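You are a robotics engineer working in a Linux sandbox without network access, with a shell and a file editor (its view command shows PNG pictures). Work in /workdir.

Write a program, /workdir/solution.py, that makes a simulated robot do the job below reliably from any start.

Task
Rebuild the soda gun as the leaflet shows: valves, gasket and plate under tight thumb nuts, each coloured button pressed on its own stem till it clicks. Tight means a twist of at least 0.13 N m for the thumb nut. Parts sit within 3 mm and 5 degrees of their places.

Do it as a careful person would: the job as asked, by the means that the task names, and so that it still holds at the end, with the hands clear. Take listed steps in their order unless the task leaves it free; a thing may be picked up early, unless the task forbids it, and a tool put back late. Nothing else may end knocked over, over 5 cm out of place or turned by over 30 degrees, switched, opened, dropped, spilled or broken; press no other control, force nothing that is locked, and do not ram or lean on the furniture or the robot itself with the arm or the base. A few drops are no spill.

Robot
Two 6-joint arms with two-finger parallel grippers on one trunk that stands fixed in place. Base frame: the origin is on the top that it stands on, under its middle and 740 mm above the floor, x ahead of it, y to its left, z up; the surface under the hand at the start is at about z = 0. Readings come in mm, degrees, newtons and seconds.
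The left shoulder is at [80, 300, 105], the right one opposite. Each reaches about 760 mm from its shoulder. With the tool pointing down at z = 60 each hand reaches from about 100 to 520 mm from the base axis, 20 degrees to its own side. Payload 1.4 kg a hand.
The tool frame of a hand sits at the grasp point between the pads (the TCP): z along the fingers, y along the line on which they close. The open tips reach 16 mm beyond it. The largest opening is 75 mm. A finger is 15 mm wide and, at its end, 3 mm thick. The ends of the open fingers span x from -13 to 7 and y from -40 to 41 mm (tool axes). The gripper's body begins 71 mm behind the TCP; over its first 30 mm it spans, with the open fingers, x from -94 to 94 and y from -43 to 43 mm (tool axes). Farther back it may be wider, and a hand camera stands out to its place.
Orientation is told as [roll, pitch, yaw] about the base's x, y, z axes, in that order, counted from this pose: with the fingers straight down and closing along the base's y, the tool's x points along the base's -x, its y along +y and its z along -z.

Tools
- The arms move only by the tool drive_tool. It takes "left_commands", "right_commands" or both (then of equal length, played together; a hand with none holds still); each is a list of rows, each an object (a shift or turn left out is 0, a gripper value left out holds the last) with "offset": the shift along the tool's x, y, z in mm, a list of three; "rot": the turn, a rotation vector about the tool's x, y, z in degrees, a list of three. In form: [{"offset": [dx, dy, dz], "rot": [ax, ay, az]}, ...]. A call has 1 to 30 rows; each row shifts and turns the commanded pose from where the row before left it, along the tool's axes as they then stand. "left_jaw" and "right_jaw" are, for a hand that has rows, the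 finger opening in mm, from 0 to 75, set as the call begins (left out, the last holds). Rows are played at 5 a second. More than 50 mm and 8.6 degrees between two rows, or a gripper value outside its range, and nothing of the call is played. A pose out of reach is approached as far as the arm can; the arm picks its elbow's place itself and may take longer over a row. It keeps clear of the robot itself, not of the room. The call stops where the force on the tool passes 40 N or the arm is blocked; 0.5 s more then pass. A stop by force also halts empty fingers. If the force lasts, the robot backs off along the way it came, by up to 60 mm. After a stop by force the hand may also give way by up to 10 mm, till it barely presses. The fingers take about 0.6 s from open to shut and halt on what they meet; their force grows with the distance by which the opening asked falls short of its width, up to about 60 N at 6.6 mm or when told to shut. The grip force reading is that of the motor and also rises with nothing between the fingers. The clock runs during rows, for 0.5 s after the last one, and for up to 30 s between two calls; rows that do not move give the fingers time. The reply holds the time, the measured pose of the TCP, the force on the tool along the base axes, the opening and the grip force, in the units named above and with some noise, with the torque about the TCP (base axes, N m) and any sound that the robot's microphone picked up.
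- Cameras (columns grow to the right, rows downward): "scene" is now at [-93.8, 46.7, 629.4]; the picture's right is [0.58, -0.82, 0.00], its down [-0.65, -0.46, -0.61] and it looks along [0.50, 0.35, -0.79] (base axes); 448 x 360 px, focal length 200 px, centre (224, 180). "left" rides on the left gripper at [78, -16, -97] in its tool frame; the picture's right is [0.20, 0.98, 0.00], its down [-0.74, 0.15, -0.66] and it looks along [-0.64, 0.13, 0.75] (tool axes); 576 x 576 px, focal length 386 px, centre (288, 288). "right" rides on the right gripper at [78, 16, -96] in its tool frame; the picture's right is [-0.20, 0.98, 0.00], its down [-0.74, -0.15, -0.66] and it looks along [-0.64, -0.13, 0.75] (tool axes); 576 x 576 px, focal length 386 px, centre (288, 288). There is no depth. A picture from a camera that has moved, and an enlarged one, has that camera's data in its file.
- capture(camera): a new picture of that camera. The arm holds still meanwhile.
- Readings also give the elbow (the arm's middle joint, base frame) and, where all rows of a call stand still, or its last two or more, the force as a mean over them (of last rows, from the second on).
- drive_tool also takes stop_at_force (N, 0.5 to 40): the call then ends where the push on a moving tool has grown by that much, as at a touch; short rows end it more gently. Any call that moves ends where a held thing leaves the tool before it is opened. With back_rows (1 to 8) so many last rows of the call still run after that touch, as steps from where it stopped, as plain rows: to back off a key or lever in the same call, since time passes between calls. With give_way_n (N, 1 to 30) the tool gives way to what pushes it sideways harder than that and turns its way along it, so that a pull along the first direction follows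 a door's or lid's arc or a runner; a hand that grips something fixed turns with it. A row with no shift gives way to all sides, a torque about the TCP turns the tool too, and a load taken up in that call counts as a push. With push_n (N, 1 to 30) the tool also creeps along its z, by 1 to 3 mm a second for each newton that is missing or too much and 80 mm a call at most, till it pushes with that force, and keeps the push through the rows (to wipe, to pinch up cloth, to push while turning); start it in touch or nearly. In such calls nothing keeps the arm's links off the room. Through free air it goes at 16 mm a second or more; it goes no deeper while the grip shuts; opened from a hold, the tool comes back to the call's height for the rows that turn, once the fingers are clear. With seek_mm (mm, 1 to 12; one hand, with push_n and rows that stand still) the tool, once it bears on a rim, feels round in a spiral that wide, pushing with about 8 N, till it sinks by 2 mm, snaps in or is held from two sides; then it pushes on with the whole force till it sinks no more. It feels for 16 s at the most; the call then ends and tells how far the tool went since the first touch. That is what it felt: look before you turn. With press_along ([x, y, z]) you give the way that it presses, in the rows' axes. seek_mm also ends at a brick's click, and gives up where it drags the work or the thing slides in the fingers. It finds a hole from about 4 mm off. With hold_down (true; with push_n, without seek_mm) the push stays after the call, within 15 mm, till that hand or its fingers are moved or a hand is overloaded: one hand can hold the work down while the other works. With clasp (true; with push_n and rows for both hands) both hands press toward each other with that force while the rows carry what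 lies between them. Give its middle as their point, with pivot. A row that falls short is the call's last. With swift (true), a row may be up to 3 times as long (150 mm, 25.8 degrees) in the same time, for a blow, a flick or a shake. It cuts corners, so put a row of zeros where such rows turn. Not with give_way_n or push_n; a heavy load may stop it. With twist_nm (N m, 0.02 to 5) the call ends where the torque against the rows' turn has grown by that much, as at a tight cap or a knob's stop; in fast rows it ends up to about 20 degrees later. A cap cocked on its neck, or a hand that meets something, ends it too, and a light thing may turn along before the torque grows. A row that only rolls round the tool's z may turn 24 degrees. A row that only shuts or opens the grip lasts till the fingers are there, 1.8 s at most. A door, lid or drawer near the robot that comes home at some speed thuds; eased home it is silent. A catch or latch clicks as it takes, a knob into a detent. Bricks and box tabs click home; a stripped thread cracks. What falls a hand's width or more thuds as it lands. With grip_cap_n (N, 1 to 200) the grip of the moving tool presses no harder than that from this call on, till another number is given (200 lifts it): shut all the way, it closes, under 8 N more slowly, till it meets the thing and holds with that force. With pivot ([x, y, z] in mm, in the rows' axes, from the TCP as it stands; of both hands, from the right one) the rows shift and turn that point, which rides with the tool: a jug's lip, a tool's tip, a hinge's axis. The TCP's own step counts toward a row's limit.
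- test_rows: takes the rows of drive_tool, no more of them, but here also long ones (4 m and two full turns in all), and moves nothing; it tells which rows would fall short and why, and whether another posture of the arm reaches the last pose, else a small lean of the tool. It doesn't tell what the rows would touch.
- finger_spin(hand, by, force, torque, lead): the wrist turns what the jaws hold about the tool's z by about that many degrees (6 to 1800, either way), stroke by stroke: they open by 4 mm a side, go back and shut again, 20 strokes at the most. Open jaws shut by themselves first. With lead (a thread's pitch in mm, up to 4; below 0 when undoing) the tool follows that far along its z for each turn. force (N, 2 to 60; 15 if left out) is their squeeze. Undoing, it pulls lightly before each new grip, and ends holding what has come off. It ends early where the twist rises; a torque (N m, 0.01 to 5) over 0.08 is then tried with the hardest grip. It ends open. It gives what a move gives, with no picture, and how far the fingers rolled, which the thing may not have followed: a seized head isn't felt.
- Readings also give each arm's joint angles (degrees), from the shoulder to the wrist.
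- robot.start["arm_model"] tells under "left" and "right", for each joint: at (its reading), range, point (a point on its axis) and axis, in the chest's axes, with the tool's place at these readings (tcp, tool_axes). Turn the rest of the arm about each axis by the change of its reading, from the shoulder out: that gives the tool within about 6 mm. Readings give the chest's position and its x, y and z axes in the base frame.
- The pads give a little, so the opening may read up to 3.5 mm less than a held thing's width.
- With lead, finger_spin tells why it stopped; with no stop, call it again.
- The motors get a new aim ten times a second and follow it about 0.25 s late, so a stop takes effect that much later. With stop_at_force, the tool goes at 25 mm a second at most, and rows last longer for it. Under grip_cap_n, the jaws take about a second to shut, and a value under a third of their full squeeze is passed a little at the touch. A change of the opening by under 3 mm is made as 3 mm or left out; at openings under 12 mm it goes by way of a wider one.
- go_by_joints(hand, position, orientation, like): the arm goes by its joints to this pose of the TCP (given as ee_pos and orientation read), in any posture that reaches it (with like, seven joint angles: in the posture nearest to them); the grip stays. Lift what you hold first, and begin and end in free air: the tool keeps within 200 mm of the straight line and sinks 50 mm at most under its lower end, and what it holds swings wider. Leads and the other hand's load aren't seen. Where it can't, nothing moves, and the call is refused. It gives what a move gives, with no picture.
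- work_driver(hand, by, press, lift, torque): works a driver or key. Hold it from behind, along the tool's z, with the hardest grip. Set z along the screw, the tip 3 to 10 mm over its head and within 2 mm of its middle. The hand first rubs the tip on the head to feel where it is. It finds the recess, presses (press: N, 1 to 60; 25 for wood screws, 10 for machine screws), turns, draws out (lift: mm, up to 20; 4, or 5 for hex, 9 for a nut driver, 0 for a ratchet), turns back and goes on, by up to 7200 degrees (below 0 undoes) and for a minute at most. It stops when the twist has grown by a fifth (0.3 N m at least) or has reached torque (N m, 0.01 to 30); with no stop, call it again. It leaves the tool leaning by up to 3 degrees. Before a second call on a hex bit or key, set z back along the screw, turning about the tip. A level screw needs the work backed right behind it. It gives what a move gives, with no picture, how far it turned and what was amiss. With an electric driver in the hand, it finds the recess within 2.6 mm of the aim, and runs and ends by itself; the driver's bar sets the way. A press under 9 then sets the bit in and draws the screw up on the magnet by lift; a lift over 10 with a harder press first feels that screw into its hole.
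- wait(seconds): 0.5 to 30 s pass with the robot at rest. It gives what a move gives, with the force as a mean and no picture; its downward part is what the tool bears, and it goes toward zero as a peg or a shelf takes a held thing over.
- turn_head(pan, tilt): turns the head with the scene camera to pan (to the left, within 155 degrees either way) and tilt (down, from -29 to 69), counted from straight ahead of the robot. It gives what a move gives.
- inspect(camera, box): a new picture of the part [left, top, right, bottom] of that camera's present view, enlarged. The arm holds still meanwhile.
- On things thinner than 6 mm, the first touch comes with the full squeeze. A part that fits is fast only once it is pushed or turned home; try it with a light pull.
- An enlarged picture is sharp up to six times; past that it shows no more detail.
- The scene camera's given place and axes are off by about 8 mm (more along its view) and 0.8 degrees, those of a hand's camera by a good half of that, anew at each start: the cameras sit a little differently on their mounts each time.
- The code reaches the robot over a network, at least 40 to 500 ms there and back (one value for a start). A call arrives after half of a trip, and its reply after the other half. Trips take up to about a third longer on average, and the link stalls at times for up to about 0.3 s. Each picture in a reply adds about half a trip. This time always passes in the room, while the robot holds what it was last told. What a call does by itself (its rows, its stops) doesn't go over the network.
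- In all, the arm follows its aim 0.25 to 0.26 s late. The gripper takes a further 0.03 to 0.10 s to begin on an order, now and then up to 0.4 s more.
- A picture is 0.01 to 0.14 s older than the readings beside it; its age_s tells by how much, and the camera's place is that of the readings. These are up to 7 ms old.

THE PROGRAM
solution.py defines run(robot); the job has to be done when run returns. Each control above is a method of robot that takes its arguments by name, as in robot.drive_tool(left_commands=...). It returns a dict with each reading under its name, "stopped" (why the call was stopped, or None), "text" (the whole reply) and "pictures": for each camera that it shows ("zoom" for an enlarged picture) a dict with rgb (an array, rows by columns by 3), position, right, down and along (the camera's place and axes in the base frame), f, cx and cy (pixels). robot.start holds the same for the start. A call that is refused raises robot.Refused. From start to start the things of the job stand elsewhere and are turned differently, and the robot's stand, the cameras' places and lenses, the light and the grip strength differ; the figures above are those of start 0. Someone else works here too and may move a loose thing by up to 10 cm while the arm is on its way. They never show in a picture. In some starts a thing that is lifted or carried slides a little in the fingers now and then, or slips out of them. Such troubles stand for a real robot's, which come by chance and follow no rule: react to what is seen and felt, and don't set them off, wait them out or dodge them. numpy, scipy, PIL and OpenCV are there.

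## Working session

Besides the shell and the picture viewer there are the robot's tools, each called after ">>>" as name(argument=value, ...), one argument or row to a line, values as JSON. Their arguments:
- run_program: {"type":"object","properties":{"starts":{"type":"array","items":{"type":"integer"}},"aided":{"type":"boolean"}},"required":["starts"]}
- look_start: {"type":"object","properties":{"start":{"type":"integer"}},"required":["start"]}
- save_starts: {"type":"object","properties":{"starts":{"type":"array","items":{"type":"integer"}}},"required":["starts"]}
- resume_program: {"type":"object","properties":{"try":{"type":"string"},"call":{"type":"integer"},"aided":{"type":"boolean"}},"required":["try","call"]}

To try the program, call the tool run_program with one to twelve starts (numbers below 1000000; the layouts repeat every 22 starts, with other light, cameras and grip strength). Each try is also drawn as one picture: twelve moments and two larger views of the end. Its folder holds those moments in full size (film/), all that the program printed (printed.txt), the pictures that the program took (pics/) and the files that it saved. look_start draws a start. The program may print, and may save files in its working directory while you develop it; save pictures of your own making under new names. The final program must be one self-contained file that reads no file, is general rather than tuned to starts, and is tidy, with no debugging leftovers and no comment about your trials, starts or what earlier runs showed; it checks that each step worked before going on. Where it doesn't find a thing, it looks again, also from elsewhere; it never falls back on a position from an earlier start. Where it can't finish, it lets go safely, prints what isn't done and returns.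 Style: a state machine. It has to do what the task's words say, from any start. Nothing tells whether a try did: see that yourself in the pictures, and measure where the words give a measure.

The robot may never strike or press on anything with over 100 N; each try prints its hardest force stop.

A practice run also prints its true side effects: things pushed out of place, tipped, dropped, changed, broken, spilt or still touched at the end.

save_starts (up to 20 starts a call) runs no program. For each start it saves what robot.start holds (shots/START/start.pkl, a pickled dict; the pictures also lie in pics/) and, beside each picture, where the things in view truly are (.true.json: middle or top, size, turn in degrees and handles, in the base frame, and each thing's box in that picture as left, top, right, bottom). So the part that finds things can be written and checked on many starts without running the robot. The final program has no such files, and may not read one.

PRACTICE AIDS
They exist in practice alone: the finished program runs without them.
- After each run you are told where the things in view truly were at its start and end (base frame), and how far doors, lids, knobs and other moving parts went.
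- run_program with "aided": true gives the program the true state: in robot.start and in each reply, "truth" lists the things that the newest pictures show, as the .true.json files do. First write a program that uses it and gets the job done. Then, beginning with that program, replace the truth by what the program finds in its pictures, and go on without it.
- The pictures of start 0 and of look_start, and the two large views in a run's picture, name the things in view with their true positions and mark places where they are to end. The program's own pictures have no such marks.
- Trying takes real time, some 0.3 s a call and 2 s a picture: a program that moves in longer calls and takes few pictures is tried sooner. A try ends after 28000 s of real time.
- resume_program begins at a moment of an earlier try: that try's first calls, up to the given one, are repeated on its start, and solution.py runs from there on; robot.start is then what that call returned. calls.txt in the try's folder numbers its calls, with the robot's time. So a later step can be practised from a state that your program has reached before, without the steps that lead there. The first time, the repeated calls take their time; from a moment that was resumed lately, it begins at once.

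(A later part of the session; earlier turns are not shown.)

```bash
cd /workdir; cat src/c_view.py src/d_parts.py
```

```text
# ---------------------------------------------------------------------------------- pictures

class View:
    """A picture of the hand camera, with the place that it was truly taken from."""

    def __init__(self, picture, arm, joints, slack, opening):
        self.rgb = np.asarray(picture["rgb"], np.uint8)
        self.focal = picture["f"]
        self.centre = np.array([picture["cx"], picture["cy"]]) - 0.5
        self.joints, self.slack, self.opening = joints, slack, opening
        self.place(arm)

    def place(self, arm):
        self.tool = arm.true_pose(self.joints, self.slack)
        self.camera = self.tool @ arm.mount
        self.eye = self.camera[:3, 3]

    @cached_property
    def rims(self):
        return hole_rims(self)

    def pixels(self, points):
        seen = (np.asarray(points, float) - self.eye) @ self.camera[:3, :3]
        return seen[..., :2] / np.maximum(seen[..., 2:], 1) * self.focal + self.centre

    def sights(self, pixels):
        """The directions, in the camera's axes, in which these pixels look."""
        flat = (np.asarray(pixels, float) - self.centre) / self.focal
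        return np.concatenate([flat, np.ones_like(flat[..., :1])], axis=-1)

    def on_level(self, pixels, height):
        rays = self.sights(pixels) @ self.camera[:3, :3].T
        return self.eye + rays * (height - self.eye[2]) / np.minimum(rays[..., 2:], -1e-3)

    def scale(self, point):
        """Pixels per mm at that point."""
        return self.focal / np.maximum((point - self.eye) @ self.camera[:3, 2], 1)

    def inside(self, pixels, margin=2):
        size = np.array(self.rgb.shape[1::-1])
        return np.all((pixels >= margin) & (pixels <= size - 1 - margin), axis=-1)


def sample(image, pixels):
    """The picture's values at these places between its pixels."""
    pixels = np.asarray(pixels, np.float32)
    flat = pixels.reshape(-1, 2)
    padded = np.pad(flat, ((0, -len(flat) % 1024), (0, 0))).reshape(-1, 1024, 2)
    values = cv2.remap(np.asarray(image, np.float32), padded, None, cv2.INTER_LINEAR,
                       borderMode=cv2.BORDER_REPLICATE)
    return values.reshape(-1, *image.shape[2:])[:len(flat)].reshape(
        pixels.shape[:-1] + image.shape[2:])


def peak_places(profiles, steps):
    """Where each row has its peak, between the steps."""
    k = np.clip(profiles.argmax(axis=1), 1, len(steps) - 2)
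    before, at, after = (profiles[np.arange(len(k)), k + d] for d in (-1, 0, 1))
    between = np.clip(0.5 * (before - after) / np.minimum(before - 2 * at + after, -1e-9), -1, 1)
    return steps[k] + between * (steps[1] - steps[0])


def ellipse_of(points):
    """The best ellipse's middle, half axes and directions, and how far the points stray from it."""
    middle, size, angle = cv2.fitEllipse(points.astype(np.float32))
    half, axes = np.maximum(np.array(size) / 2, 0.1), turn(UP * angle)[:2, :2]
    stray = (length((points - middle) @ axes / half) - 1).std() * half.min()
    return np.array(middle), half, axes, stray


def circle_of(points):
    """The middle and radius of the best circle through points of one level."""
    flat = points[:, :2] - points[0, :2]
    fit = np.linalg.lstsq(np.c_[2 * flat, np.ones(len(flat))], (flat ** 2).sum(1), rcond=None)[0]
    return points[0] + [fit[0], fit[1], 0], length(flat - fit[:2]).mean()


def hole_rims(view, widest=45):
    """The rims of all round, dark holes, as pixels."""
    red = view.rgb[..., 0].astype(np.float32)
    smooth = cv2.GaussianBlur(red, (0, 0), 0.8)
    around = cv2.morphologyEx(smooth, cv2.MORPH_CLOSE, np.ones((widest, widest), np.uint8))
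    ring = np.array([heading(angle)[:2] for angle in np.arange(32) * 360 / 32])
    steps = np.arange(-2.5, 3.6, 0.25)
    rims = []
    for share in (0.3, 0.55, 0.75):
        dark = cv2.morphologyEx((smooth < share * around).astype(np.uint8), cv2.MORPH_OPEN,
                                np.ones((2, 2), np.uint8))
        for outline in cv2.findContours(dark, cv2.RETR_LIST, cv2.CHAIN_APPROX_NONE)[0]:
            points = outline[:, 0].astype(float)
            if not (14 < len(points) < 4.5 * widest and view.inside(points).all()):
                continue
            middle, half, axes, stray = ellipse_of(points)
            if not (stray < 0.5 + half.min() / 100 and half.min() > 2
                    and half.max() < 2.6 * half.min()):
                continue
            points, normals = middle + (ring * half) @ axes.T, unit((ring / half) @ axes.T)
            profiles = sample(red, points[:, None] + normals[:, None] * steps[:, None])
            slopes = ndimage.gaussian_filter1d(profiles, 2, axis=1, order=1, mode="nearest")
            points = points + normals * peak_places(slopes, steps)[:, None]
            middle, half, _, stray = ellipse_of(points)
            if stray < 0.3 + half.min() / 100 and all(length(middle - rim.mean(0)) > 4 for rim in rims):
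                rims.append(points)
    return rims


def hole_grid(across, along):
    return np.array([[x * across, y * along, 0] for x in (0.5, -0.5) for y in (1.5, 0.5, -0.5, -1.5)])


BORES = hole_grid(30, 28)
STUDS = np.array([[0, 76, 0], [0, -76, 0]], float)


@dataclass(eq=False)
class Panel:
    """A thing that is known by two rows of four holes in its top. Its own y runs along the rows."""
    name: str
    holes: np.ndarray
    radius: float
    size: tuple
    top: float
    steadiness: float
    pose: np.ndarray = None

    def solid(self):
        wide, long = np.divide(self.size, 2)
        return Solid(carried(self.pose, box((-wide, wide), (-long, long), (-self.top, 0))))

    def circles(self, view):
        """The middles and radii of those rims in a picture that can be holes of this thing."""
        circles = []
        for rim in view.rims:
            points = view.on_level(rim, self.top)
            middle, radius = circle_of(points)
            red, green, _ = np.median(sample(view.rgb, view.pixels(1.6 * points - 0.6 * middle)), axis=0)
            if 0.55 < radius / self.radius < 1.4 and (red > 1.6 * green) == (self.name == "gasket"):
                circles.append([*middle, radius])
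        return np.reshape(circles, (-1, 4))

    def discover(self, views, least=8, scale_error=0.17):
        """Pairs of a hole and where it is seen, if the pictures show enough of the pattern."""
        circles = np.concatenate([self.circles(view) for view in views])
        middles, radii = circles[:, :3], circles[:, 3]
        along, across = length(self.holes[1] - self.holes[2]), length(self.holes[2] - self.holes[6])
        gaps, best = length(middles[:, None] - middles), []
        for a, b in np.argwhere(np.abs(np.log(gaps / along + 1e-9)) < scale_error):
            scale = gaps[a, b] / along
            for c in np.flatnonzero(np.abs(gaps[a] / across / scale - 1) < scale_error):
                ahead, aside = middles[b] - middles[a], middles[c] - middles[a]
                if np.cross(unit(ahead), unit(aside))[2] < 0.96:
                    continue
                grid = [middles[a] + i * ahead + j * aside for j in (0, 1) for i in (2, 1, 0, -1)]
                misses = length(np.array(grid)[:, None] - middles)[::1 if ahead[1] > 0 else -1]
                found = [(hole, miss.argmin()) for hole, miss in zip(self.holes, misses) if miss.min() < 3]
                size = np.median([radii[k] for _, k in found]) / self.radius / scale
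                if len(found) > max(len(best), least - 1) and abs(np.log(size)) < 0.15:
                    best = [(hole, middles[k]) for hole, k in found]
        return best

    def recognise(self, view, within=3.0):
        """Pairs of a hole and where it is seen, for the holes that are about where they were."""
        middles = self.circles(view)[:, :3]
        gaps = length(middles[:, None] - carried(self.pose, self.holes))
        return [(self.holes[gap.argmin()], middle)
                for middle, gap in zip(middles, gaps) if gap.min() < within]

    def sighting(self, view, pairs):
        holes, middles = (np.array(points) for points in zip(*pairs))
        return view, self, holes, view.sights(view.pixels(middles))


def pose_from(pairs):
    """The flat pose that brings the first points of the pairs onto the second ones."""
    own, seen = (np.array(points) for points in zip(*pairs))
    a, b = own - own.mean(0), seen - seen.mean(0)
    rotation = turn(UP * bearing([np.sum(a * b), np.cross(a, b)[:, 2].sum()]))
    return frame(rotation, seen.mean(0) - rotation @ own.mean(0))


def tint(rgb):
    """A colour without its brightness: the logarithms of red and of green over blue."""
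    return np.log((rgb[..., :2] + 3.0) / (rgb[..., 2:] + 3.0))


def bluer(colour, other):
    return np.all(tint(colour)[..., 0] < tint(other)[..., 0] - 0.11)


def fingertip(view, side):
    """The pixel of a fingertip that stands out against the bare table, or None."""
    rgb = cv2.GaussianBlur(view.rgb.astype(np.float32), (0, 0), 1.0)
    expected = carried(view.tool, fingertip_place(side, view.opening))
    ahead = unit(view.pixels(expected + view.tool[:3, 2]) - view.pixels(expected))
    level = cv2.threshold(rgb[..., 2].astype(np.uint8), 0, 1, cv2.THRESH_OTSU)[0]
    labels, _ = ndimage.label(rgb[..., 2] < level)
    if not labels[-1].any():
        return None
    finger = labels == np.bincount(labels[-1][labels[-1] > 0]).argmax()
    points = np.argwhere(finger)[:, ::-1].astype(float)
    depth = ((points @ ahead).max() - points @ ahead) / view.scale(expected)
    tip = points[depth < 0.4].mean(0)
    width = np.ptp(points[depth < 3] @ [ahead[1], -ahead[0]]) / view.scale(expected)
    beyond = tip + 2 * view.scale(expected) * (ahead @ [turn(UP * a)[:2, :2] for a in (-80, 0, 80)])
    on_table = bluer(sample(rgb, beyond), np.median(rgb[finger], axis=0))
    return tip if on_table and 2.5 < width < 7 and view.inside(tip, 20) else None


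def fingertip_place(side, opening):
    return np.array([4.55, side * (opening / 2 + 1.8) - 0.25, 15.9])


def calibrate(arm, sightings, tips):
    """Fits the arm's errors and the panels' poses to the holes and fingertips that were seen.

    A sighting is (view, panel, holes, sights); a tip is (place on the hand, sight).
    """
    views, panels = (list(dict.fromkeys(sighting[k] for sighting in sightings)) for k in (0, 1))

    def apply(values):
        arm.set_errors(values[:len(arm.expected)])
        for panel, flat in zip(panels, values[len(arm.expected):].reshape(-1, 3)):
            panel.pose = flat_frame(*flat, panel.top)

    def misses(values):
        apply(values)
        result = []
        for view in views:
            view.place(arm)
        for view, panel, holes, sights in sightings:
            seen = carried(inverse(view.camera) @ panel.pose, holes)
            miss = seen[:, :2] - sights[:, :2] * seen[:, 2:]
            result += [(miss - miss.mean(0)).ravel() / panel.steadiness, miss.mean(0) / 0.25]
        for place, sight in tips:
            seen = carried(inverse(arm.mount), place)
            result.append((seen[:2] - sight[:2] * seen[2]) / 0.1)
        result = np.concatenate(result)
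        return np.r_[result / (1 + (result / 3) ** 2) ** 0.25, (arm.values - arm.expected) / arm.spread]

    start = np.r_[arm.values, np.ravel([[*p.pose[:2, 3], bearing(p.pose[:3, 0])] for p in panels])]
    fit = least_squares(misses, start, x_scale="jac", max_nfev=25, ftol=1e-4)
    misses(fit.x)
    return fit


# ------------------------------------------------------------------------------- round parts

@dataclass
class Grip:
    """How a part is held: its width there, the fingertips' height over its foot, and the force."""
    width: float
    tips: float
    force: float


@dataclass(eq=False)
class Shape:
    """A round part: its outline as (radius, height) from the foot up, and the edges that show.

    The clarity is the share of these edges that a picture commonly brings out.
    """
    name: str
    outline: list
    circles: list
    sides: list
    clarity: float = 0.88
    grip: Grip = None

    @property
    def height(self):
        return self.outline[-1][1]

    @property
    def radius(self):
        return max(radius for radius, _ in self.outline)

    def corners(self):
        return np.array([radius * heading(angle) + UP * height
                         for radius, height in self.outline for angle in range(0, 360, 30)])

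    def resting(self, middle, level, tilt, yaw=0.0):
        """The pose in which it stands (tilt 0), lies (90) or stands upside down (180) there."""
        rotation = turn(UP * yaw) @ turn([0, tilt, 0])
        height = self.radius if tilt == 90 else self.height / 2
        return frame(rotation, np.r_[middle[:2], level + height] - rotation[:, 2] * self.height / 2)

    def contains(self, points):
        radii, heights = np.transpose(self.outline)
        return length(points[..., :2]) < np.interp(points[..., 2], heights, radii, 0, 0) - 0.12

    def edges(self, pose, eye, spacing):
        """Points of the edges that are seen from the eye, and the edges' directions there."""
        eye = carried(inverse(pose), eye)
        points, directions = [], []
        for radius, height in self.circles:
            around = np.linspace(0, 2 * np.pi, int(2 * np.pi * radius / spacing) + 4, endpoint=False)
            cos, sin = np.cos(around), np.sin(around)
            points.append(np.c_[radius * cos, radius * sin, np.full(len(around), height)])
            directions.append(np.c_[-sin, cos, 0 * sin])
        for (radius, low, high), side in itertools.product(self.sides, (-1, 1)):
            grazing = np.degrees(np.arccos(radius / max(length(eye[:2]), radius)))
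            heights = np.arange(low, high, spacing)
            points.append(radius * heading(bearing(eye) + side * grazing) + heights[:, None] * UP)
            directions.append(np.tile(UP, (len(heights), 1)))
        points, directions = np.concatenate(points), np.concatenate(directions)
        steps = np.array([0.5, 1, 2, 3, 4.5, 6, 8, 11, 14, 18, 23])
        seen = ~self.contains(points[:, None] + unit(eye - points)[:, None] * steps[:, None]).any(1)
        return carried(pose, points[seen]), directions[seen] @ pose[:3, :3].T


SPOOL = Shape("valve", [(3.3, 0), (4.8, 1.6), (4.8, 19), (3.5, 19.01), (3.5, 35.6), (2.3, 37)],
              [(3.3, -0.3), (4.8, 1.4), (4.95, 4.9), (4.85, 6.35), (4.95, 13.9), (4.85, 15.35), (4.8, 19.05),
               (3.5, 19.2), (3.5, 35.6), (2.3, 37)], [(4.8, 1.6, 19), (3.5, 19, 35.6)],
              0.63, Grip(7, 23, 40))
BUTTON = Shape("button", [(7.5, 0), (7.5, 13), (6.5, 14)],
               [(3.7, 0), (7.5, 0), (7.5, 13), (6.5, 14)], [(7.5, 0, 13)], grip=Grip(15, 2.5, 50))
NUT = Shape("thumb nut", [(8, 0), (8, 3), (7, 5), (7, 7), (10, 8), (10, 19), (9, 20)],
            [(2.8, 0), (8, 0), (8, 3), (9, 20), (2.8, 20)], [(10.1, 8, 19)],
            grip=Grip(20, 7, 40))
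BORE = Shape("bore", [(0, 0), (0, 0.01)], [(5.3, 0)], [])

# The buttons' colours beside the table's, as logarithms: red over green, green over blue, and
# brightness. Then how much each of these varies with the light.
COLOURS = {"white": ((0.13, 0.12, 0.32), (0.04, 0.04, 0.15)),
           "yellow": ((0.26, 0.61, 0.28), (0.05, 0.18, 0.18)),
           "green": ((-0.32, 0.33, -0.18), (0.1, 0.1, 0.15)),
           "brown": ((0.21, 0.08, -0.33), (0.08, 0.09, 0.14)),
           "purple": ((0.27, -0.31, -0.2), (0.09, 0.09, 0.15)),
           "orange": ((0.57, 0.48, 0.29), (0.08, 0.17, 0.16)),
           "blue": ((-0.15, -0.29, -0.07), (0.08, 0.09, 0.15)),
           "red": ((0.75, 0.06, 0.15), (0.17, 0.05, 0.15))}

# The finger's outline, from its tip up: z, the x of its two edges, and its thickness.
FINGER = [(14.5, -5, 5.5, 3), (9, -10, 7, 4), (-2, -19, 7.5, 6), (-13, -30, 7.5, 7.5),
          (-32, -46, 8, 14), (-44, -64, 9, 18), (-55, -94, 10, 21), (-71, -94, 10, 21)]
# Rack, wrist and camera, in the tool's frame.
HAND_BLOCKS = [box((-94, 13), (-45, 45), (-101, -71)), box((-82, -6), (-38, 38), (-240, -101)),
               box((58, 112), (-42, 12), (-135, -108)), box((72, 96), (-40, 10), (-108, -83))]


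def hand_pieces(opening):
    """The corners of the hand's convex pieces, in the tool's frame."""
    pieces = list(HAND_BLOCKS)
    for side, ends in itertools.product((-1, 1), zip(FINGER, FINGER[1:])):
        pieces.append(np.array([[x, side * (opening / 2 + y), z] for z, far, near, thickness in ends
                                for x in (far, near) for y in (0, thickness)]))
    return pieces


def surface(corners, spacing):
    """Points on the faces of a piece with eight corners."""
    grid = corners.reshape(2, 2, 2, 3)
    for axis in range(3):
        ends = np.moveaxis(grid, axis, 0)
        grid = np.linspace(*ends, int(np.ceil(length(ends[1] - ends[0]).max() / spacing)) + 1, axis=axis)
    outer = np.ones(grid.shape[:3], bool)
    outer[1:-1, 1:-1, 1:-1] = False
    return grid[outer]


@cache
def hand_points(opening):
    """Points all over the hand, and the room that each of them should have."""
    points = np.concatenate([surface(piece, 2.5 + length(piece.mean(axis=0)) / 13)
                             for piece in hand_pieces(opening)])
    return points, 0.4 + length(points - [0, 0, 8]) / 25


def paint(view, pieces, margin):
    """The pixels that convex pieces cover, with a margin in mm."""
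    mask = np.zeros(view.rgb.shape[:2], np.uint8)
    for corners in pieces:
        ends = np.array(list(itertools.combinations(corners, 2)))
        points = np.linspace(ends[:, 0], ends[:, 1], 12).reshape(-1, 3)
        points = points[(points - view.eye) @ view.camera[:3, 2] > 15]
        if len(points) > 2:
            hull = cv2.convexHull(np.clip(view.pixels(points), -2e4, 2e4).astype(np.int32))
            cv2.fillConvexPoly(mask, hull, 1)
            cv2.polylines(mask, [hull], True, 1, int(2 * margin * view.scale(points).min()) + 1)
    return mask > 0


class Edges:
    """Finds and fits round parts by the edges in a picture, wherever the hand doesn't cover it."""

    def __init__(self, view, solids=()):
        self.view, self.solids = view, list(solids)
        hand = [carried(view.tool, piece) for piece in hand_pieces(view.opening)[4:]]
        hand.append(carried(view.tool, hand_pieces(0)[0]))
        self.free = ~paint(view, hand, 0.7 if view.focal > 800 else 1.5)
        self.tones = cv2.GaussianBlur(np.sqrt(view.rgb.astype(np.float32) + 4), (0, 0),
                                      0.7 + view.focal / 3000)
        across, down = (cv2.Sobel(self.tones, -1, *order) / 8 for order in ((1, 0), (0, 1)))
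        self.grain = 2.5 * np.sqrt(np.median((across ** 2 + down ** 2).sum(2))) + 0.01
        xx, yy, xy = (cv2.GaussianBlur(product.sum(2), (0, 0), 0.6)
                      for product in (across ** 2, down ** 2, across * down))
        self.field = np.dstack([xx - yy, 2 * xy]) * (self.free / (xx + yy + self.grain ** 2))[..., None]
        self.layers = np.dstack([self.field, self.free]).astype(np.float32)

    def busyness(self):
        """How much each pixel's surroundings show edges of more than one direction."""
        strength = length(self.field)
        strong = self.field * (strength ** 2)[..., None]
        width = 6 * self.view.focal / 386
        return (cv2.GaussianBlur(strength ** 3, (0, 0), width)
                - length(cv2.GaussianBlur(strong, (0, 0), width)))

    def outline(self, shape, pose):
        """Points of a part's edges, their pixels, and the edges' normals, as long as they show."""
        spacing = max(0.6, 1.3 / self.view.scale(pose[:3, 3]))
        points, directions = shape.edges(pose, self.view.eye, spacing)
        pixels = self.view.pixels(points)
        along = (self.view.pixels(points + 0.01 * directions) - pixels) * 100 / self.view.scale(pose[:3, 3])
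        along *= in_sight(self.solids, self.view.eye, points + 0.5 * UP)[:, None] + 1e-6
        return points, pixels, along[:, ::-1] * [1, -1]

    def search(self, shape, pose, reach):
        """Slides a part over its level by up to that many mm. Gives the best pose and its score."""
        view = self.view
        _, pixels, normals = self.outline(shape, pose)
        middle = carried(pose, UP * shape.height / 2)
        stride = max(1, int(view.scale(middle) / 4))
        half = int(reach * view.scale(middle) / stride) * stride
        pixels = np.clip(np.rint(pixels), -half - 1, np.add(view.rgb.shape[1::-1], half)).astype(int)
        corner = pixels.min(axis=0) - half
        patch = cv2.warpAffine(self.layers, np.c_[np.eye(2), -corner],
                               (pixels.max(axis=0) + half + 1 - corner).tolist(), flags=cv2.INTER_NEAREST)
        windows = sliding_window_view(patch, (2 * half + 1,) * 2, axis=(0, 1))[..., ::stride, ::stride]
        columns, rows = (pixels - corner - half).T
        windows = windows[rows, columns]
        doubled = np.c_[normals[:, 0] ** 2 - normals[:, 1] ** 2, 2 * normals.prod(axis=1)]
        weights = length(doubled)
        scores = (np.tensordot(doubled.astype(np.float32), windows[:, :2], 2)
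                  / np.maximum(np.tensordot(weights, windows[:, 2], 1),
                               max(0.7 * weights.sum(), 0.2 * len(weights))))
        slide = np.array(np.unravel_index(scores.argmax(), scores.shape))[::-1] * stride - half
        shift = view.on_level(view.pixels(middle) + slide, middle[2]) - middle
        return shifted(pose, shift), float(scores.max()) / shape.clarity

    def fit(self, shape, pose, spread, axes=None):
        """Refines a part's pose. The spread tells how far it may shift and turn along the axes."""
        view, axes = self.view, np.eye(3) if axes is None else axes
        middle = carried(pose, UP * shape.height / 2)
        scale, change = view.scale(middle), np.zeros(6)

        def moved(by):
            return shifted(turned(pose, axes @ by[3:], middle), axes @ by[:3])

        for reach in (0.7, 0.5, 0.35, 0.25, 0.25):
            points, pixels, normals = self.outline(shape, moved(change))
            shares, normals = length(normals), unit(normals)
            steps = np.linspace(-1, 1, 21) * max(reach * scale, 2)
            places = pixels[:, None] + normals[:, None] * steps[:, None]
            ahead, behind = (sample(self.tones, places + k * normals[:, None]) for k in (0.5, -0.5))
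            slopes = length(ahead - behind)
            nearness = np.exp(-0.5 * (steps / steps[-1]) ** 2 * (reach > 0.3))
            offsets = peak_places(slopes * nearness, steps)
            strength = slopes.max(1) ** 2 / (slopes.max(1) ** 2 + (2 * self.grain) ** 2)
            usable = view.inside(pixels) & (sample(self.free, places).min(1) > 0.99)
            weights = usable * shares * strength * (np.abs(offsets) < 0.9 * steps[-1])
            own = carried(inverse(moved(change)), points)
            slope = np.transpose([((view.pixels(carried(moved(change + 0.01 * step), own)) - pixels)
                                   * normals).sum(1) / 0.01 for step in np.eye(6)])
            step, tolerance = np.zeros(6), max(0.07 * scale, 0.35)
            for width in (4, 2, 1):
                trust = weights / (1 + ((offsets - slope @ step) / tolerance / width) ** 2)
                trust /= (2 * tolerance) ** 2
                step = np.linalg.solve(slope.T @ (slope * trust[:, None]) + np.diag(1 / np.square(spread)),
                                       slope.T @ (trust * offsets) - change / np.square(spread))
            change += step
        return moved(change), self.search(shape, moved(change), 0)[1]


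def colour_gap(colour, name):
    mean, spread = COLOURS[name]
    return np.sum(((colour - mean) / spread) ** 2 + 2 * np.log(spread))


@dataclass(eq=False)
class Part:
    """A round part where it was last seen, or where it was put."""
    shape: Shape
    pose: np.ndarray
    score: float = 1.0
    colour: np.ndarray = None
    home: bool = False

    @property
    def kind(self):
        """What it is: a valve, a thumb nut, or the colour of a button."""
        if self.shape is not BUTTON or self.colour is None:
            return self.shape.name
        return min(COLOURS, key=lambda name: colour_gap(self.colour, name))

    @property
    def middle(self):
        return carried(self.pose, UP * self.shape.height / 2)

    @property
    def tilt(self):
        return np.degrees(np.arccos(np.clip(self.pose[2, 2], -1, 1)))

    @cached_property
    def solid(self):
        return Solid(carried(self.pose, self.shape.corners()))
```

```bash
cd /workdir; cat src/e_bench.py src/f_finder.py
```

```text
# ------------------------------------------------------------------------------------- bench

# Places to look over the table from: azimuth and radius from the arm's foot, height, and the
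# hand's turn and pitch.
LOOKOUTS = [(0, 290, 145, 0, 0), (-25, 290, 135, 0, 0), (-55, 280, 135, 0, 0),
            (-70, 200, 135, 0, 0), (-40, 160, 135, 0, 0), (0, 150, 135, -90, 0),
            (0, 150, 135, 0, 0), (0, 150, 135, 90, 0), (45, 160, 135, 0, 0),
            (75, 220, 135, 0, 0), (60, 320, 135, 0, 0), (45, 270, 135, 0, 0),
            (20, 270, 135, 0, 0), (22, 370, 135, 0, 0), (44, 400, 135, 0, -10),
            (27, 450, 140, 0, -12), (8, 400, 135, 0, -10), (-14, 400, 135, 0, -10),
            (-34, 400, 135, 0, -10), (-15, 370, 135, -80, 0), (15, 370, 135, -90, 0),
            (-8, 370, 135, 90, 0), (-5, 320, 215, 0, -20)]

# The gun in its cradle, from the table under the middle of its bores. Its head points along y.
CRADLE = loft((-100, 40, 0, 3), (140, 40, 0, 3))
GUN_BODY = loft((-92, 30, 25, 66), (92, 30, 25, 66))
GUN_HEAD = loft((92, 27, 25, 64), (126, 21.5, 35, 64), (136, 13, 38, 64))
GUN_FITTINGS = [loft((-92, 27, 25, 64), (-108, 17, 30, 60)),
                loft((-108, 11, 38, 60), (-145, 11, 0, 58), (-160, 11, 0, 40)),
                loft((-167, 8, 0, 6), (-157, 18, 0, 6), (-141, 18, 0, 6), (-131, 8, 0, 6)),
                box((-35, 35), (54, 71), (0, 55)), box((-35, 35), (-71, -54), (0, 55)),
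                box((-2.5, 2.5), (73.5, 78.5), (66, 86)), box((-2.5, 2.5), (-78.5, -73.5), (66, 86))]
# The room that is left to the things of the neighbouring workplace, in the same frame.
NEIGHBOURS = [box((-135, -45), (-700, -288), (0, 88)), box((-45, 62), (-700, -288), (0, 45)),
              box((-45, 400), (-700, -338), (0, 60))]
ARM_BASE = [box((-100, 36), (-100, 100), (0, 10)),
            np.array([42 * heading(angle) + z * UP for angle in range(0, 360, 30) for z in (0, 100)])]


class Bench:
    """What stands on the table, as far as the hand camera has seen it."""

    def __init__(self, hand):
        self.hand, self.arm = hand, hand.arm
        cover = np.r_[BORES, STUDS]
        self.gun = Panel("gun", BORES, 5.3, (60, 180), 66.0, 0.06)
        self.gasket = Panel("gasket", cover, 4.0, (57, 178), 14.5, 0.15)
        self.plate = Panel("plate", cover, 4.0, (57, 178), 16.0, 0.15)
        self.holder = Panel("holder", hole_grid(40, 42), 5.8, (75, 165), 18.0, 0.15)
        self.panels = [self.gun, self.gasket, self.plate, self.holder]
        self.parts, self.fixtures, self.ledges, self.table_tint = [], [], [], None

    def lookout(self, azimuth, radius, height, spin, pitch):
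        point = self.arm.foot + heading(azimuth) * radius + UP * height
        return self.arm.within_reach(tool_pose(point, azimuth + spin, pitch))

    def facing(self, point, yaw, pitch):
        """A pose from which the point is seen a little beyond the fingertips."""
        pose = tool_pose(point, yaw, pitch)
        return self.arm.within_reach(shifted(pose, -pose[:3, :3] @ [22, -5, 66]))

    def calibrate(self):
        """Looks over the table and calibrates the arm. Returns the pictures."""
        hand, views, sightings, tips = self.hand, [], [], {-1: [], 1: []}
        panels = [self.gun, self.gasket, self.plate]

        def look_from(pose):
            wanted = [side for side in tips if len(tips[side]) < 2]
            self.travel(pose, 130, left_jaw=75 if wanted else 4)
            view = hand.look()
            views.append(view)
            for panel in panels:
                pairs = panel.discover([view])
                if pairs:
                    panel.pose = pose_from(pairs)
                    sightings.append(panel.sighting(view, pairs))
            for side in wanted:
                place = fingertip_place(side, hand.opening)
                points = carried(view.tool, place + [[8, 0, 8], [-8, 0, -12]])
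                if bluer(*sample(cv2.blur(view.rgb, (5, 5)), view.pixels(points))):
                    zoom = hand.look(carried(hand.pose, place), 40)
                    pixel = fingertip(zoom, side)
                    if pixel is not None:
                        tips[side].append((place, zoom.sights(pixel)))

        for place in LOOKOUTS:
            look_from(self.lookout(*place))
        if self.gun.pose is None:
            raise Trouble("the gun is not to be seen")
        middle = self.gun.pose[:3, 3]
        for spin, pitch in ((-100, 0), (-55, 12), (0, -28), (0, 0), (55, 12), (100, -10)):
            look_from(self.facing(middle, self.arm.azimuth(middle) + spin, pitch))
        for _ in range(2):
            self.fit = calibrate(self.arm, sightings, tips[-1] + tips[1])
            for view in views:
                view.place(self.arm)
            sightings = [panel.sighting(view, panel.recognise(view))
                         for view, panel in itertools.product(views, panels)
                         if panel.pose is not None and len(panel.recognise(view)) >= 3]
        pairs = self.holder.discover(views, 5, 0.04)
        self.holder.pose = pose_from(pairs) if pairs else None
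        self.tips, self.sightings = tips, sightings
        return views

    def at_gun(self, points):
        """Points that are told from the table under the gun's middle."""
        return carried(shifted(self.gun.pose, -UP * self.gun.top), points)

    def bare(self, view, points):
        """For points of the table: whether the picture shows the bare table there."""
        colours = sample(cv2.blur(view.rgb, (3, 3)), view.pixels(points))
        like_table = length(tint(colours) - self.table_tint) < 0.11
        return like_table & (colours[..., 2] > 30) & view.inside(view.pixels(points))

    def furnish(self, views):
        """Sets up the obstacles that stay where they are."""
        tints = np.concatenate([tint(view.rgb[:300:8, ::8]).reshape(-1, 2) for view in views])
        self.table_tint = np.median(tints[tints[:, 0] < np.percentile(tints[:, 0], 40)], axis=0)
        self.ledges = [Solid(self.at_gun(corners)) for corners in (CRADLE, GUN_BODY, GUN_HEAD)]
        self.fixtures = [Solid(self.at_gun(corners)) for corners in GUN_FITTINGS + NEIGHBOURS]
        self.fixtures += [Solid(self.arm.foot + corners) for corners in ARM_BASE]
        self.fixtures.append(self.leaflet(views))

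    def leaflet(self, views):
        """The leaning leaflet behind the gun: it stands where no picture shows the bare table."""
        ahead, aside = np.arange(140, 230, 2.0), np.arange(-60, 360, 4.0)
        points = self.at_gun(box(ahead, aside, [0]))
        bare = np.any([self.bare(view, points) & (view.scale(points) > 1.1) for view in views], axis=0)
        bare = ndimage.binary_opening(bare.reshape(len(ahead), -1), np.ones((2, 2)))
        end = aside[np.argmax(np.cumsum(0.25 - bare[ahead > 190].mean(axis=0)))] + 6
        rows = bare[:, (aside < end - 15) & (aside > end - 300)].mean(axis=1)
        foot = ahead[np.argmax(np.cumsum(rows - 0.12))] - 4
        return Solid(self.at_gun(np.r_[box((foot, foot + 200), (-750, end), [0]),
                                       box([foot + 193], (-750, end), [265])]))

    def supports(self):
        """The things with a flat top that a part can rest on."""
        return self.ledges + [panel.solid() for panel in self.panels[1:]
                              if self.ledges and panel.pose is not None]

    def solids(self, without=None):
        return self.fixtures + self.supports() + [p.solid for p in self.parts if p is not without]

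    def room(self, pose, opening, solids, load=None):
        """How much more than it needs the hand has around it, with the points of what it holds."""
        points, margins = hand_points(round(opening))
        if load is not None:
            points, margins = np.r_[points, load], np.r_[margins, np.full(len(load), 1.0)]
        points = carried(pose, points)
        return min(clearance(solids, points, margins), (points[:, 2] - margins).min() + 0.5)

    def route(self, start, goal, height, load=None):
        """The joint angles on the way up, across and down, high enough to clear everything."""
        hand, arm, solids = self.hand, self.arm, self.solids()

        def raised(pose, level):
            rise, outward = max(level - pose[2, 3], 0), heading(arm.azimuth(pose[:3, 3]))
            cramped = 165 - (pose[:3, 3] - arm.foot) @ outward
            shift = UP * rise + outward * np.clip(cramped, 0, 2 * max(pose[2, 3] + rise - 80, 0))
            return arm.within_reach(shifted(pose, shift * (rise > 0)))

        def climb(pose, level):
            count = int(np.ceil(max(level - pose[2, 3], 0) / 25))
            return [hand.joints_for(raised(pose, z)) for z in np.linspace(pose[2, 3], level, count + 1)]

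        for level in np.arange(height, 300, 15):
            up, down = climb(start, level), climb(goal, level)[::-1]
            count = int(np.ceil(np.abs(up[-1] - down[0]).max() / 5))
            across = [raised(arm.true_pose(joints, 0), level)
                      for joints in np.linspace(up[-1], down[0], count + 1)[1:-1]]
            if all(self.room(pose, hand.opening, solids, load) > 9 for pose in across):
                return up[1:] + [hand.joints_for(pose) for pose in across] + down
        raise Trouble("there is no way to a place")

    def travel(self, goal, height=125, load=None, **options):
        self.hand.fly(self.route(self.hand.pose, goal, height, load), **options)
# ------------------------------------------------------------------------------------ finder

UPRIGHT = [(0, 0)]
TOPPLED = [(90, yaw) for yaw in range(0, 360, 10)] + [(180, 0)]


class Finder:
    """Finds the round parts in one picture."""

    def __init__(self, bench, view):
        self.bench, self.view, self.supports = bench, view, bench.supports()
        self.solids = self.supports + bench.fixtures
        self.edges = Edges(view, self.solids)

    @cached_property
    def spots(self):
        """The pixels at which something small stands out, the clearest first."""
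        busyness, spots = self.edges.busyness(), []
        while busyness.max() > 0.13:
            spots.append(np.array(np.unravel_index(busyness.argmax(), busyness.shape))[::-1])
            cv2.circle(busyness, spots[-1].tolist(), int(self.view.focal / 24), 0, -1)
        return spots

    def shows(self, part):
        """Whether the picture shows the place of a part well enough to tell if it is there."""
        axis = carried(part.pose, np.outer(np.linspace(2, part.shape.height - 2, 5), UP))
        pixels = self.view.pixels(axis)
        return (self.view.inside(pixels, 6).all() and sample(self.edges.free, pixels).min() > 0.9
                and self.view.scale(part.middle) > 1.1
                and in_sight(self.solids, self.view.eye, axis + UP).mean() > 0.5)

    def covers(self, part, pixel):
        axis = self.view.pixels(carried(part.pose, np.outer(np.linspace(0, part.shape.height, 9), UP)))
        return length(axis - pixel).min() < (part.shape.radius + 2) * self.view.scale(part.middle)

    def is_level(self, point, level):
        """Whether that level is the one that things rest on at the point."""
        under = point[None] * [1, 1, 0] + UP * (level - 0.5)
        return ((level == 0 or clearance(self.supports, under, enough=1) < 0)
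                and clearance(self.solids, under + 1.5 * UP, enough=1) > 0)

    def best(self, pixel, level, shape, ways, reach=9.0):
        """The part of that shape that fits best near the pixel, if it can rest there."""
        found = []
        for tilt, yaw in ways:
            height = shape.radius if tilt == 90 else shape.height / 2
            pose = shape.resting(self.view.on_level(pixel, level + height), level, tilt, yaw)
            found.append(Part(shape, *self.edges.search(shape, pose, reach)))
        part = max(found, key=lambda part: part.score)
        return part if part.score > 0.62 and self.is_level(part.middle, level) else None

    def candidates(self, pixel, levels, shapes, ways):
        for level in levels:
            point = self.view.on_level(pixel, level + 9)
            if (length(point - self.bench.arm.foot) < 640 and self.view.scale(point) > 1.1
                    and any(self.is_level(self.view.on_level(pixel, level + h), level) for h in (5, 14, 23))
                    and in_sight(self.solids, self.view.eye, point)[0]):
                yield from filter(None, (self.best(pixel, level, shape, ways) for shape in shapes))

    def colour(self, part):
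        """A button's colour beside that of the table, or None if too little of either is seen."""
        skin = replace(BUTTON, circles=[(7.5, 6.3), (7.5, 8.4), (7.5, 10.5), (5.9, 14)], sides=[])
        pixels = self.edges.outline(skin, part.pose)[1]
        pixels = pixels[self.view.inside(pixels) & (sample(self.edges.free, pixels) > 0.9)]
        coarse = self.view.rgb[::4, ::4]
        table = coarse[length(tint(coarse) - self.bench.table_tint) < 0.08]
        if len(pixels) < 10 or len(table) < 100:
            return None
        own = np.median(sample(self.view.rgb, pixels), axis=0)
        share = np.log((own + 12) / (np.median(table, axis=0) + 12))
        return np.r_[-np.diff(share), share.max()]


def rated(part, finders):
    """The part with the score and the colour that all the pictures give it, or None if unseen."""
    finders = [finder for finder in finders if finder.shows(part)]
    if not finders:
        return None
    poses, scores = zip(*(finder.edges.search(part.shape, part.pose, 2.0) for finder in finders))
    colours = [finder.colour(replace(part, pose=pose)) for finder, pose in zip(finders, poses)
               if part.shape is BUTTON]
    colours = [colour for colour in colours if colour is not None]
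    middle = np.average([pose[:3, 3] for pose in poses], axis=0, weights=np.square(scores) + 1e-6)
    return replace(part, pose=frame(part.pose[:3, :3], middle),
                   score=(sum(scores) + 0.3) / (len(scores) + 0.5),
                   colour=np.median(colours, axis=0) if colours else part.colour)


def take_stock(bench, views, lost=()):
    """Brings the list of parts up to date. Lost shapes are sought in every way and place."""
    finders = [Finder(bench, view) for view in views]
    for part in [part for part in bench.parts if not part.home]:
        now = rated(part, finders)
        if now is not None and now.score < 0.55:
            bench.parts.remove(part)

    def admit(parts):
        for part in sorted(filter(None, parts), key=lambda part: -part.score):
            others = [other for other in bench.parts if length(other.middle - part.middle) < 13]
            if part.score > 0.64 and all(not other.home and other.score < part.score - 0.1 for other in others):
                bench.parts = [other for other in bench.parts if other not in others] + [part]

    def seek(levels, shapes, ways):
        for finder in finders:
            for pixel in finder.spots:
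                if not any((part.home or part.score > 0.8) and finder.covers(part, pixel) for part in bench.parts):
                    found = sorted(finder.candidates(pixel, levels, shapes, ways), key=lambda part: -part.score)
                    admit([rated(part, finders) for part in found[:2]])

    if bench.holder.pose is not None:
        admit([rated(Part(SPOOL, frame(None, hole - 12.5 * UP)), finders)
               for hole in carried(bench.holder.pose, bench.holder.holes)])
    seek([0, 3], [SPOOL, BUTTON, NUT], UPRIGHT)
    if lost:
        seek([0] + [solid.high[2] for solid in bench.supports()], lost, UPRIGHT + TOPPLED)
```

```bash
cd /workdir; cat dev/build.sh dev/harness.py dev/x1.py dev/data.py dev/lib.py; ls runs tries 2>/dev/null | tail -40
```

```text
#!/bin/bash
cd /workdir; cat src/[a-y]_*.py dev/harness.py "$@" > solution.py; python3 -m py_compile solution.py && rm -rf __pycache__
# ---- dev harness
import pickle, time, os
np.set_printoptions(precision=2,suppress=True,linewidth=220)
LOG=[];VIEWS=[];NCALL=[0];TRUTH=[[]]
class Spy:
    def __init__(s,robot): s.r=robot; s.start=robot.start; s.Refused=robot.Refused
    def __getattr__(s,name):
        f=getattr(s.r,name)
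        def call(**k):
            r=f(**k); NCALL[0]+=1
            if 'truth' in r: TRUTH[0]=r['truth']
            LOG.append((NCALL[0],name,k,{a:b for a,b in r.items() if a!='pictures'})); return r
        return call
_look=Hand.look
def _spylook(self,*a,**k):
    v=_look(self,*a,**k); v.call=NCALL[0]; v.truth=TRUTH[0]; VIEWS.append(v); return v
Hand.look=_spylook
def extra(r): return [l for l in r['text'].split('\n') if not l.startswith(('left_','right_','time','chest','head','left joints allow','stops so far'))]
def show(hand,tag,ref=None):
    r=hand.reply;p=hand.pose
    print(NCALL[0],tag,'t',r['time'],'at',(p[:3,3] if ref is None else p[:3,3]-ref[:3,3]),'' if ref is None else turn_of(p[:3,:3]@ref[:3,:3].T).round(1),'F',r['left_ft_force'],'jaw',r['left_opening'],r['left_gripper_force'],extra(r) or '')
def dump(hand,**more):
    pickle.dump(dict(start={k:v for k,v in hand.start0.items()},values=hand.arm.values,log=LOG,views=[{k:x for k,x in v.__dict__.items() if k!='rims'} for v in VIEWS],slack=hand.slack,command=hand.command,**more),open('data.pkl','wb'))
def restore(robot,path,ck='ck'):
    D=pickle.load(open('/workdir/runs/'+path+'/data.pkl','rb'))
    class S: start=D['start']
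    hand=Hand(S); hand.robot=Spy(robot); hand.robot.start=D['start']; hand.start0=D['start']; hand.arm.set_errors(D['values'])
    c=D[ck]; NCALL[0]=c['call']; r=[l[3] for l in D['log'] if l[0]<=c['call'] and 'left_ee_pos' in l[3]][-1]
    hand.note(r,c['command']); hand.slack=c['slack']
    b=Bench(hand)
    for p in b.panels: p.pose=D['panels'].get(p.name)
    b.gun.pose=shifted(gunframe(b),UP*66); V=[]
    for d in D['views']:
        v=View.__new__(View);v.__dict__.update(d);v.place(hand.arm)
        if v.focal<800 and v.call<=D['ck']['call']: V.append(v)
    if b.holder.pose is None or '009' in path: b.holder.pose=pose_from(b.holder.discover(V,5,0.04))
    b.furnish(V[:29]); b.views=V[:29]
    return hand,b,D
def gunframe(b): return flat_frame(*b.gun.pose[:2,3],wrapped(bearing(b.gun.pose[:3,0]),180))
def world(b,p,gx=360): return carried(gunframe(b),np.subtract(p,[gx,280,0]))
def run(robot):
    hand=Hand(Spy(robot)); hand.start0=robot.start; b=Bench(hand); t0=time.time();ck=None
    try:
        b.calibrate()
        print('calls',NCALL[0],'real %.0f'%(time.time()-t0),[sum(s[1] is p for s in b.sightings) for p in b.panels],[len(t) for t in b.tips.values()],'%.2f'%(np.median(np.abs(b.fit.fun))*1.48),b.holder.pose is not None)
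        ck=dict(call=NCALL[0],slack=hand.slack,command=hand.command)
    finally:
        dump(hand,panels={p.name:p.pose for p in b.panels},tips=getattr(b,'tips',None),ck=ck)
from lib import *
def load(path):
    D=pickle.load(open(path+'/data.pkl','rb'));arm=Arm(D['start']);arm.set_errors(D['values']);V=[]
    for d in D['views']:
        v=View.__new__(View);v.__dict__.update(d);v.place(arm);V.append(v)
    return D,arm,V
def things(V):
    T=[]
    for v in V:
        for t in v.truth:
            if not any(u['name']==t['name'] and length(np.subtract(u['centre'],t['centre']))<3 for u in T): T.append(t)
    return T
def overlay(v,items,size=None,crop=None):
    im=np.ascontiguousarray((255*(v.rgb[:,:,::-1]/255.)**.75).astype(np.uint8));E=Edges(v)
    k=1
    if crop is not None:
        c=v.pixels(crop[0]);h=crop[1]*v.scale(crop[0])/2;k=size/2/h;M=np.array([[k,0,size/2-k*c[0]],[0,k,size/2-k*c[1]]]);im=cv2.warpAffine(im,M,(size,size),flags=cv2.INTER_CUBIC);fr=cv2.warpAffine(E.free.astype(np.uint8),M,(size,size))
    else: M=np.eye(3)[:2];fr=E.free.astype(np.uint8)
    cv2.drawContours(im,cv2.findContours(fr,cv2.RETR_LIST,cv2.CHAIN_APPROX_NONE)[0],-1,(255,128,0),1)
    for sh,p in items:
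        for u in E.outline(sh,p)[1]@M[:,:2].T+M[:,2]: cv2.circle(im,(int(u[0]*16),int(u[1]*16)),16,(0,255,0),-1,cv2.LINE_AA,4)
    return im
def oldviews(path,arm):
    O=pickle.load(open(path+'/data.pkl','rb'));W=[]
    for _,cam,r,*li in O['pics']:
        if cam[:4]!='left': continue
        c=list(r['pictures'].values())[0] if 'pictures' in r else r;q=arm.solve(camera_pose(c)@inverse(arm.given_mount));W.append(View(c,arm,q,0,(O['log'][li[0]][3]['left_opening'] if li else 75)))
    return W
def gunframe(D): return flat_frame(*D['panels']['gun'][:2,3],wrapped(bearing(D['panels']['gun'][:3,0]),180))
RUNS=sorted(glob.glob('runs/01[23]_*'))+['runs/009_start%d'%k for k in(0,1,4,5,8)]
def bench(p):
    D,arm,V=load(p);T=things(V);V=[v for v in V if v.focal<800]
    class H: pass
    H.arm=arm;b=Bench(H)
    for q in b.panels: q.pose=D['panels'][q.name]
    b.gun.pose=shifted(gunframe(D),UP*66);b.gx=310 if p[-2:] in('17','19') else 360
    if '009' in p: b.holder.pose=pose_from(b.holder.discover(V,5,0.04))
    for t in T: t['at']=b.at_gun(np.subtract(t['centre'],[b.gx,280,0]))
    b.furnish(V)
    return b,V,T
import glob,pickle,sys,os,warnings,time,json
os.chdir('/workdir')
for _f in sorted(glob.glob('/workdir/src/[a-y]_*.py')): exec(compile(open(_f).read(),_f,'exec'))
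np.set_printoptions(precision=2,suppress=True,linewidth=200)
from mont import mont
runs:
002_start1
003_start0
004_start0
005_start0
006_start0
007_start2
007_start4
007_start8
008_start0
009_start0
009_start1
009_start17
009_start2
009_start4
009_start5
009_start6
009_start8
010_start0
011_start0
012_start10
012_start11
012_start12
012_start13
012_start14
012_start15
012_start16
012_start2
012_start3
012_start6
012_start7
012_start9
013_start17
013_start18
013_start19
014_start17
015_start17
016_start17
```

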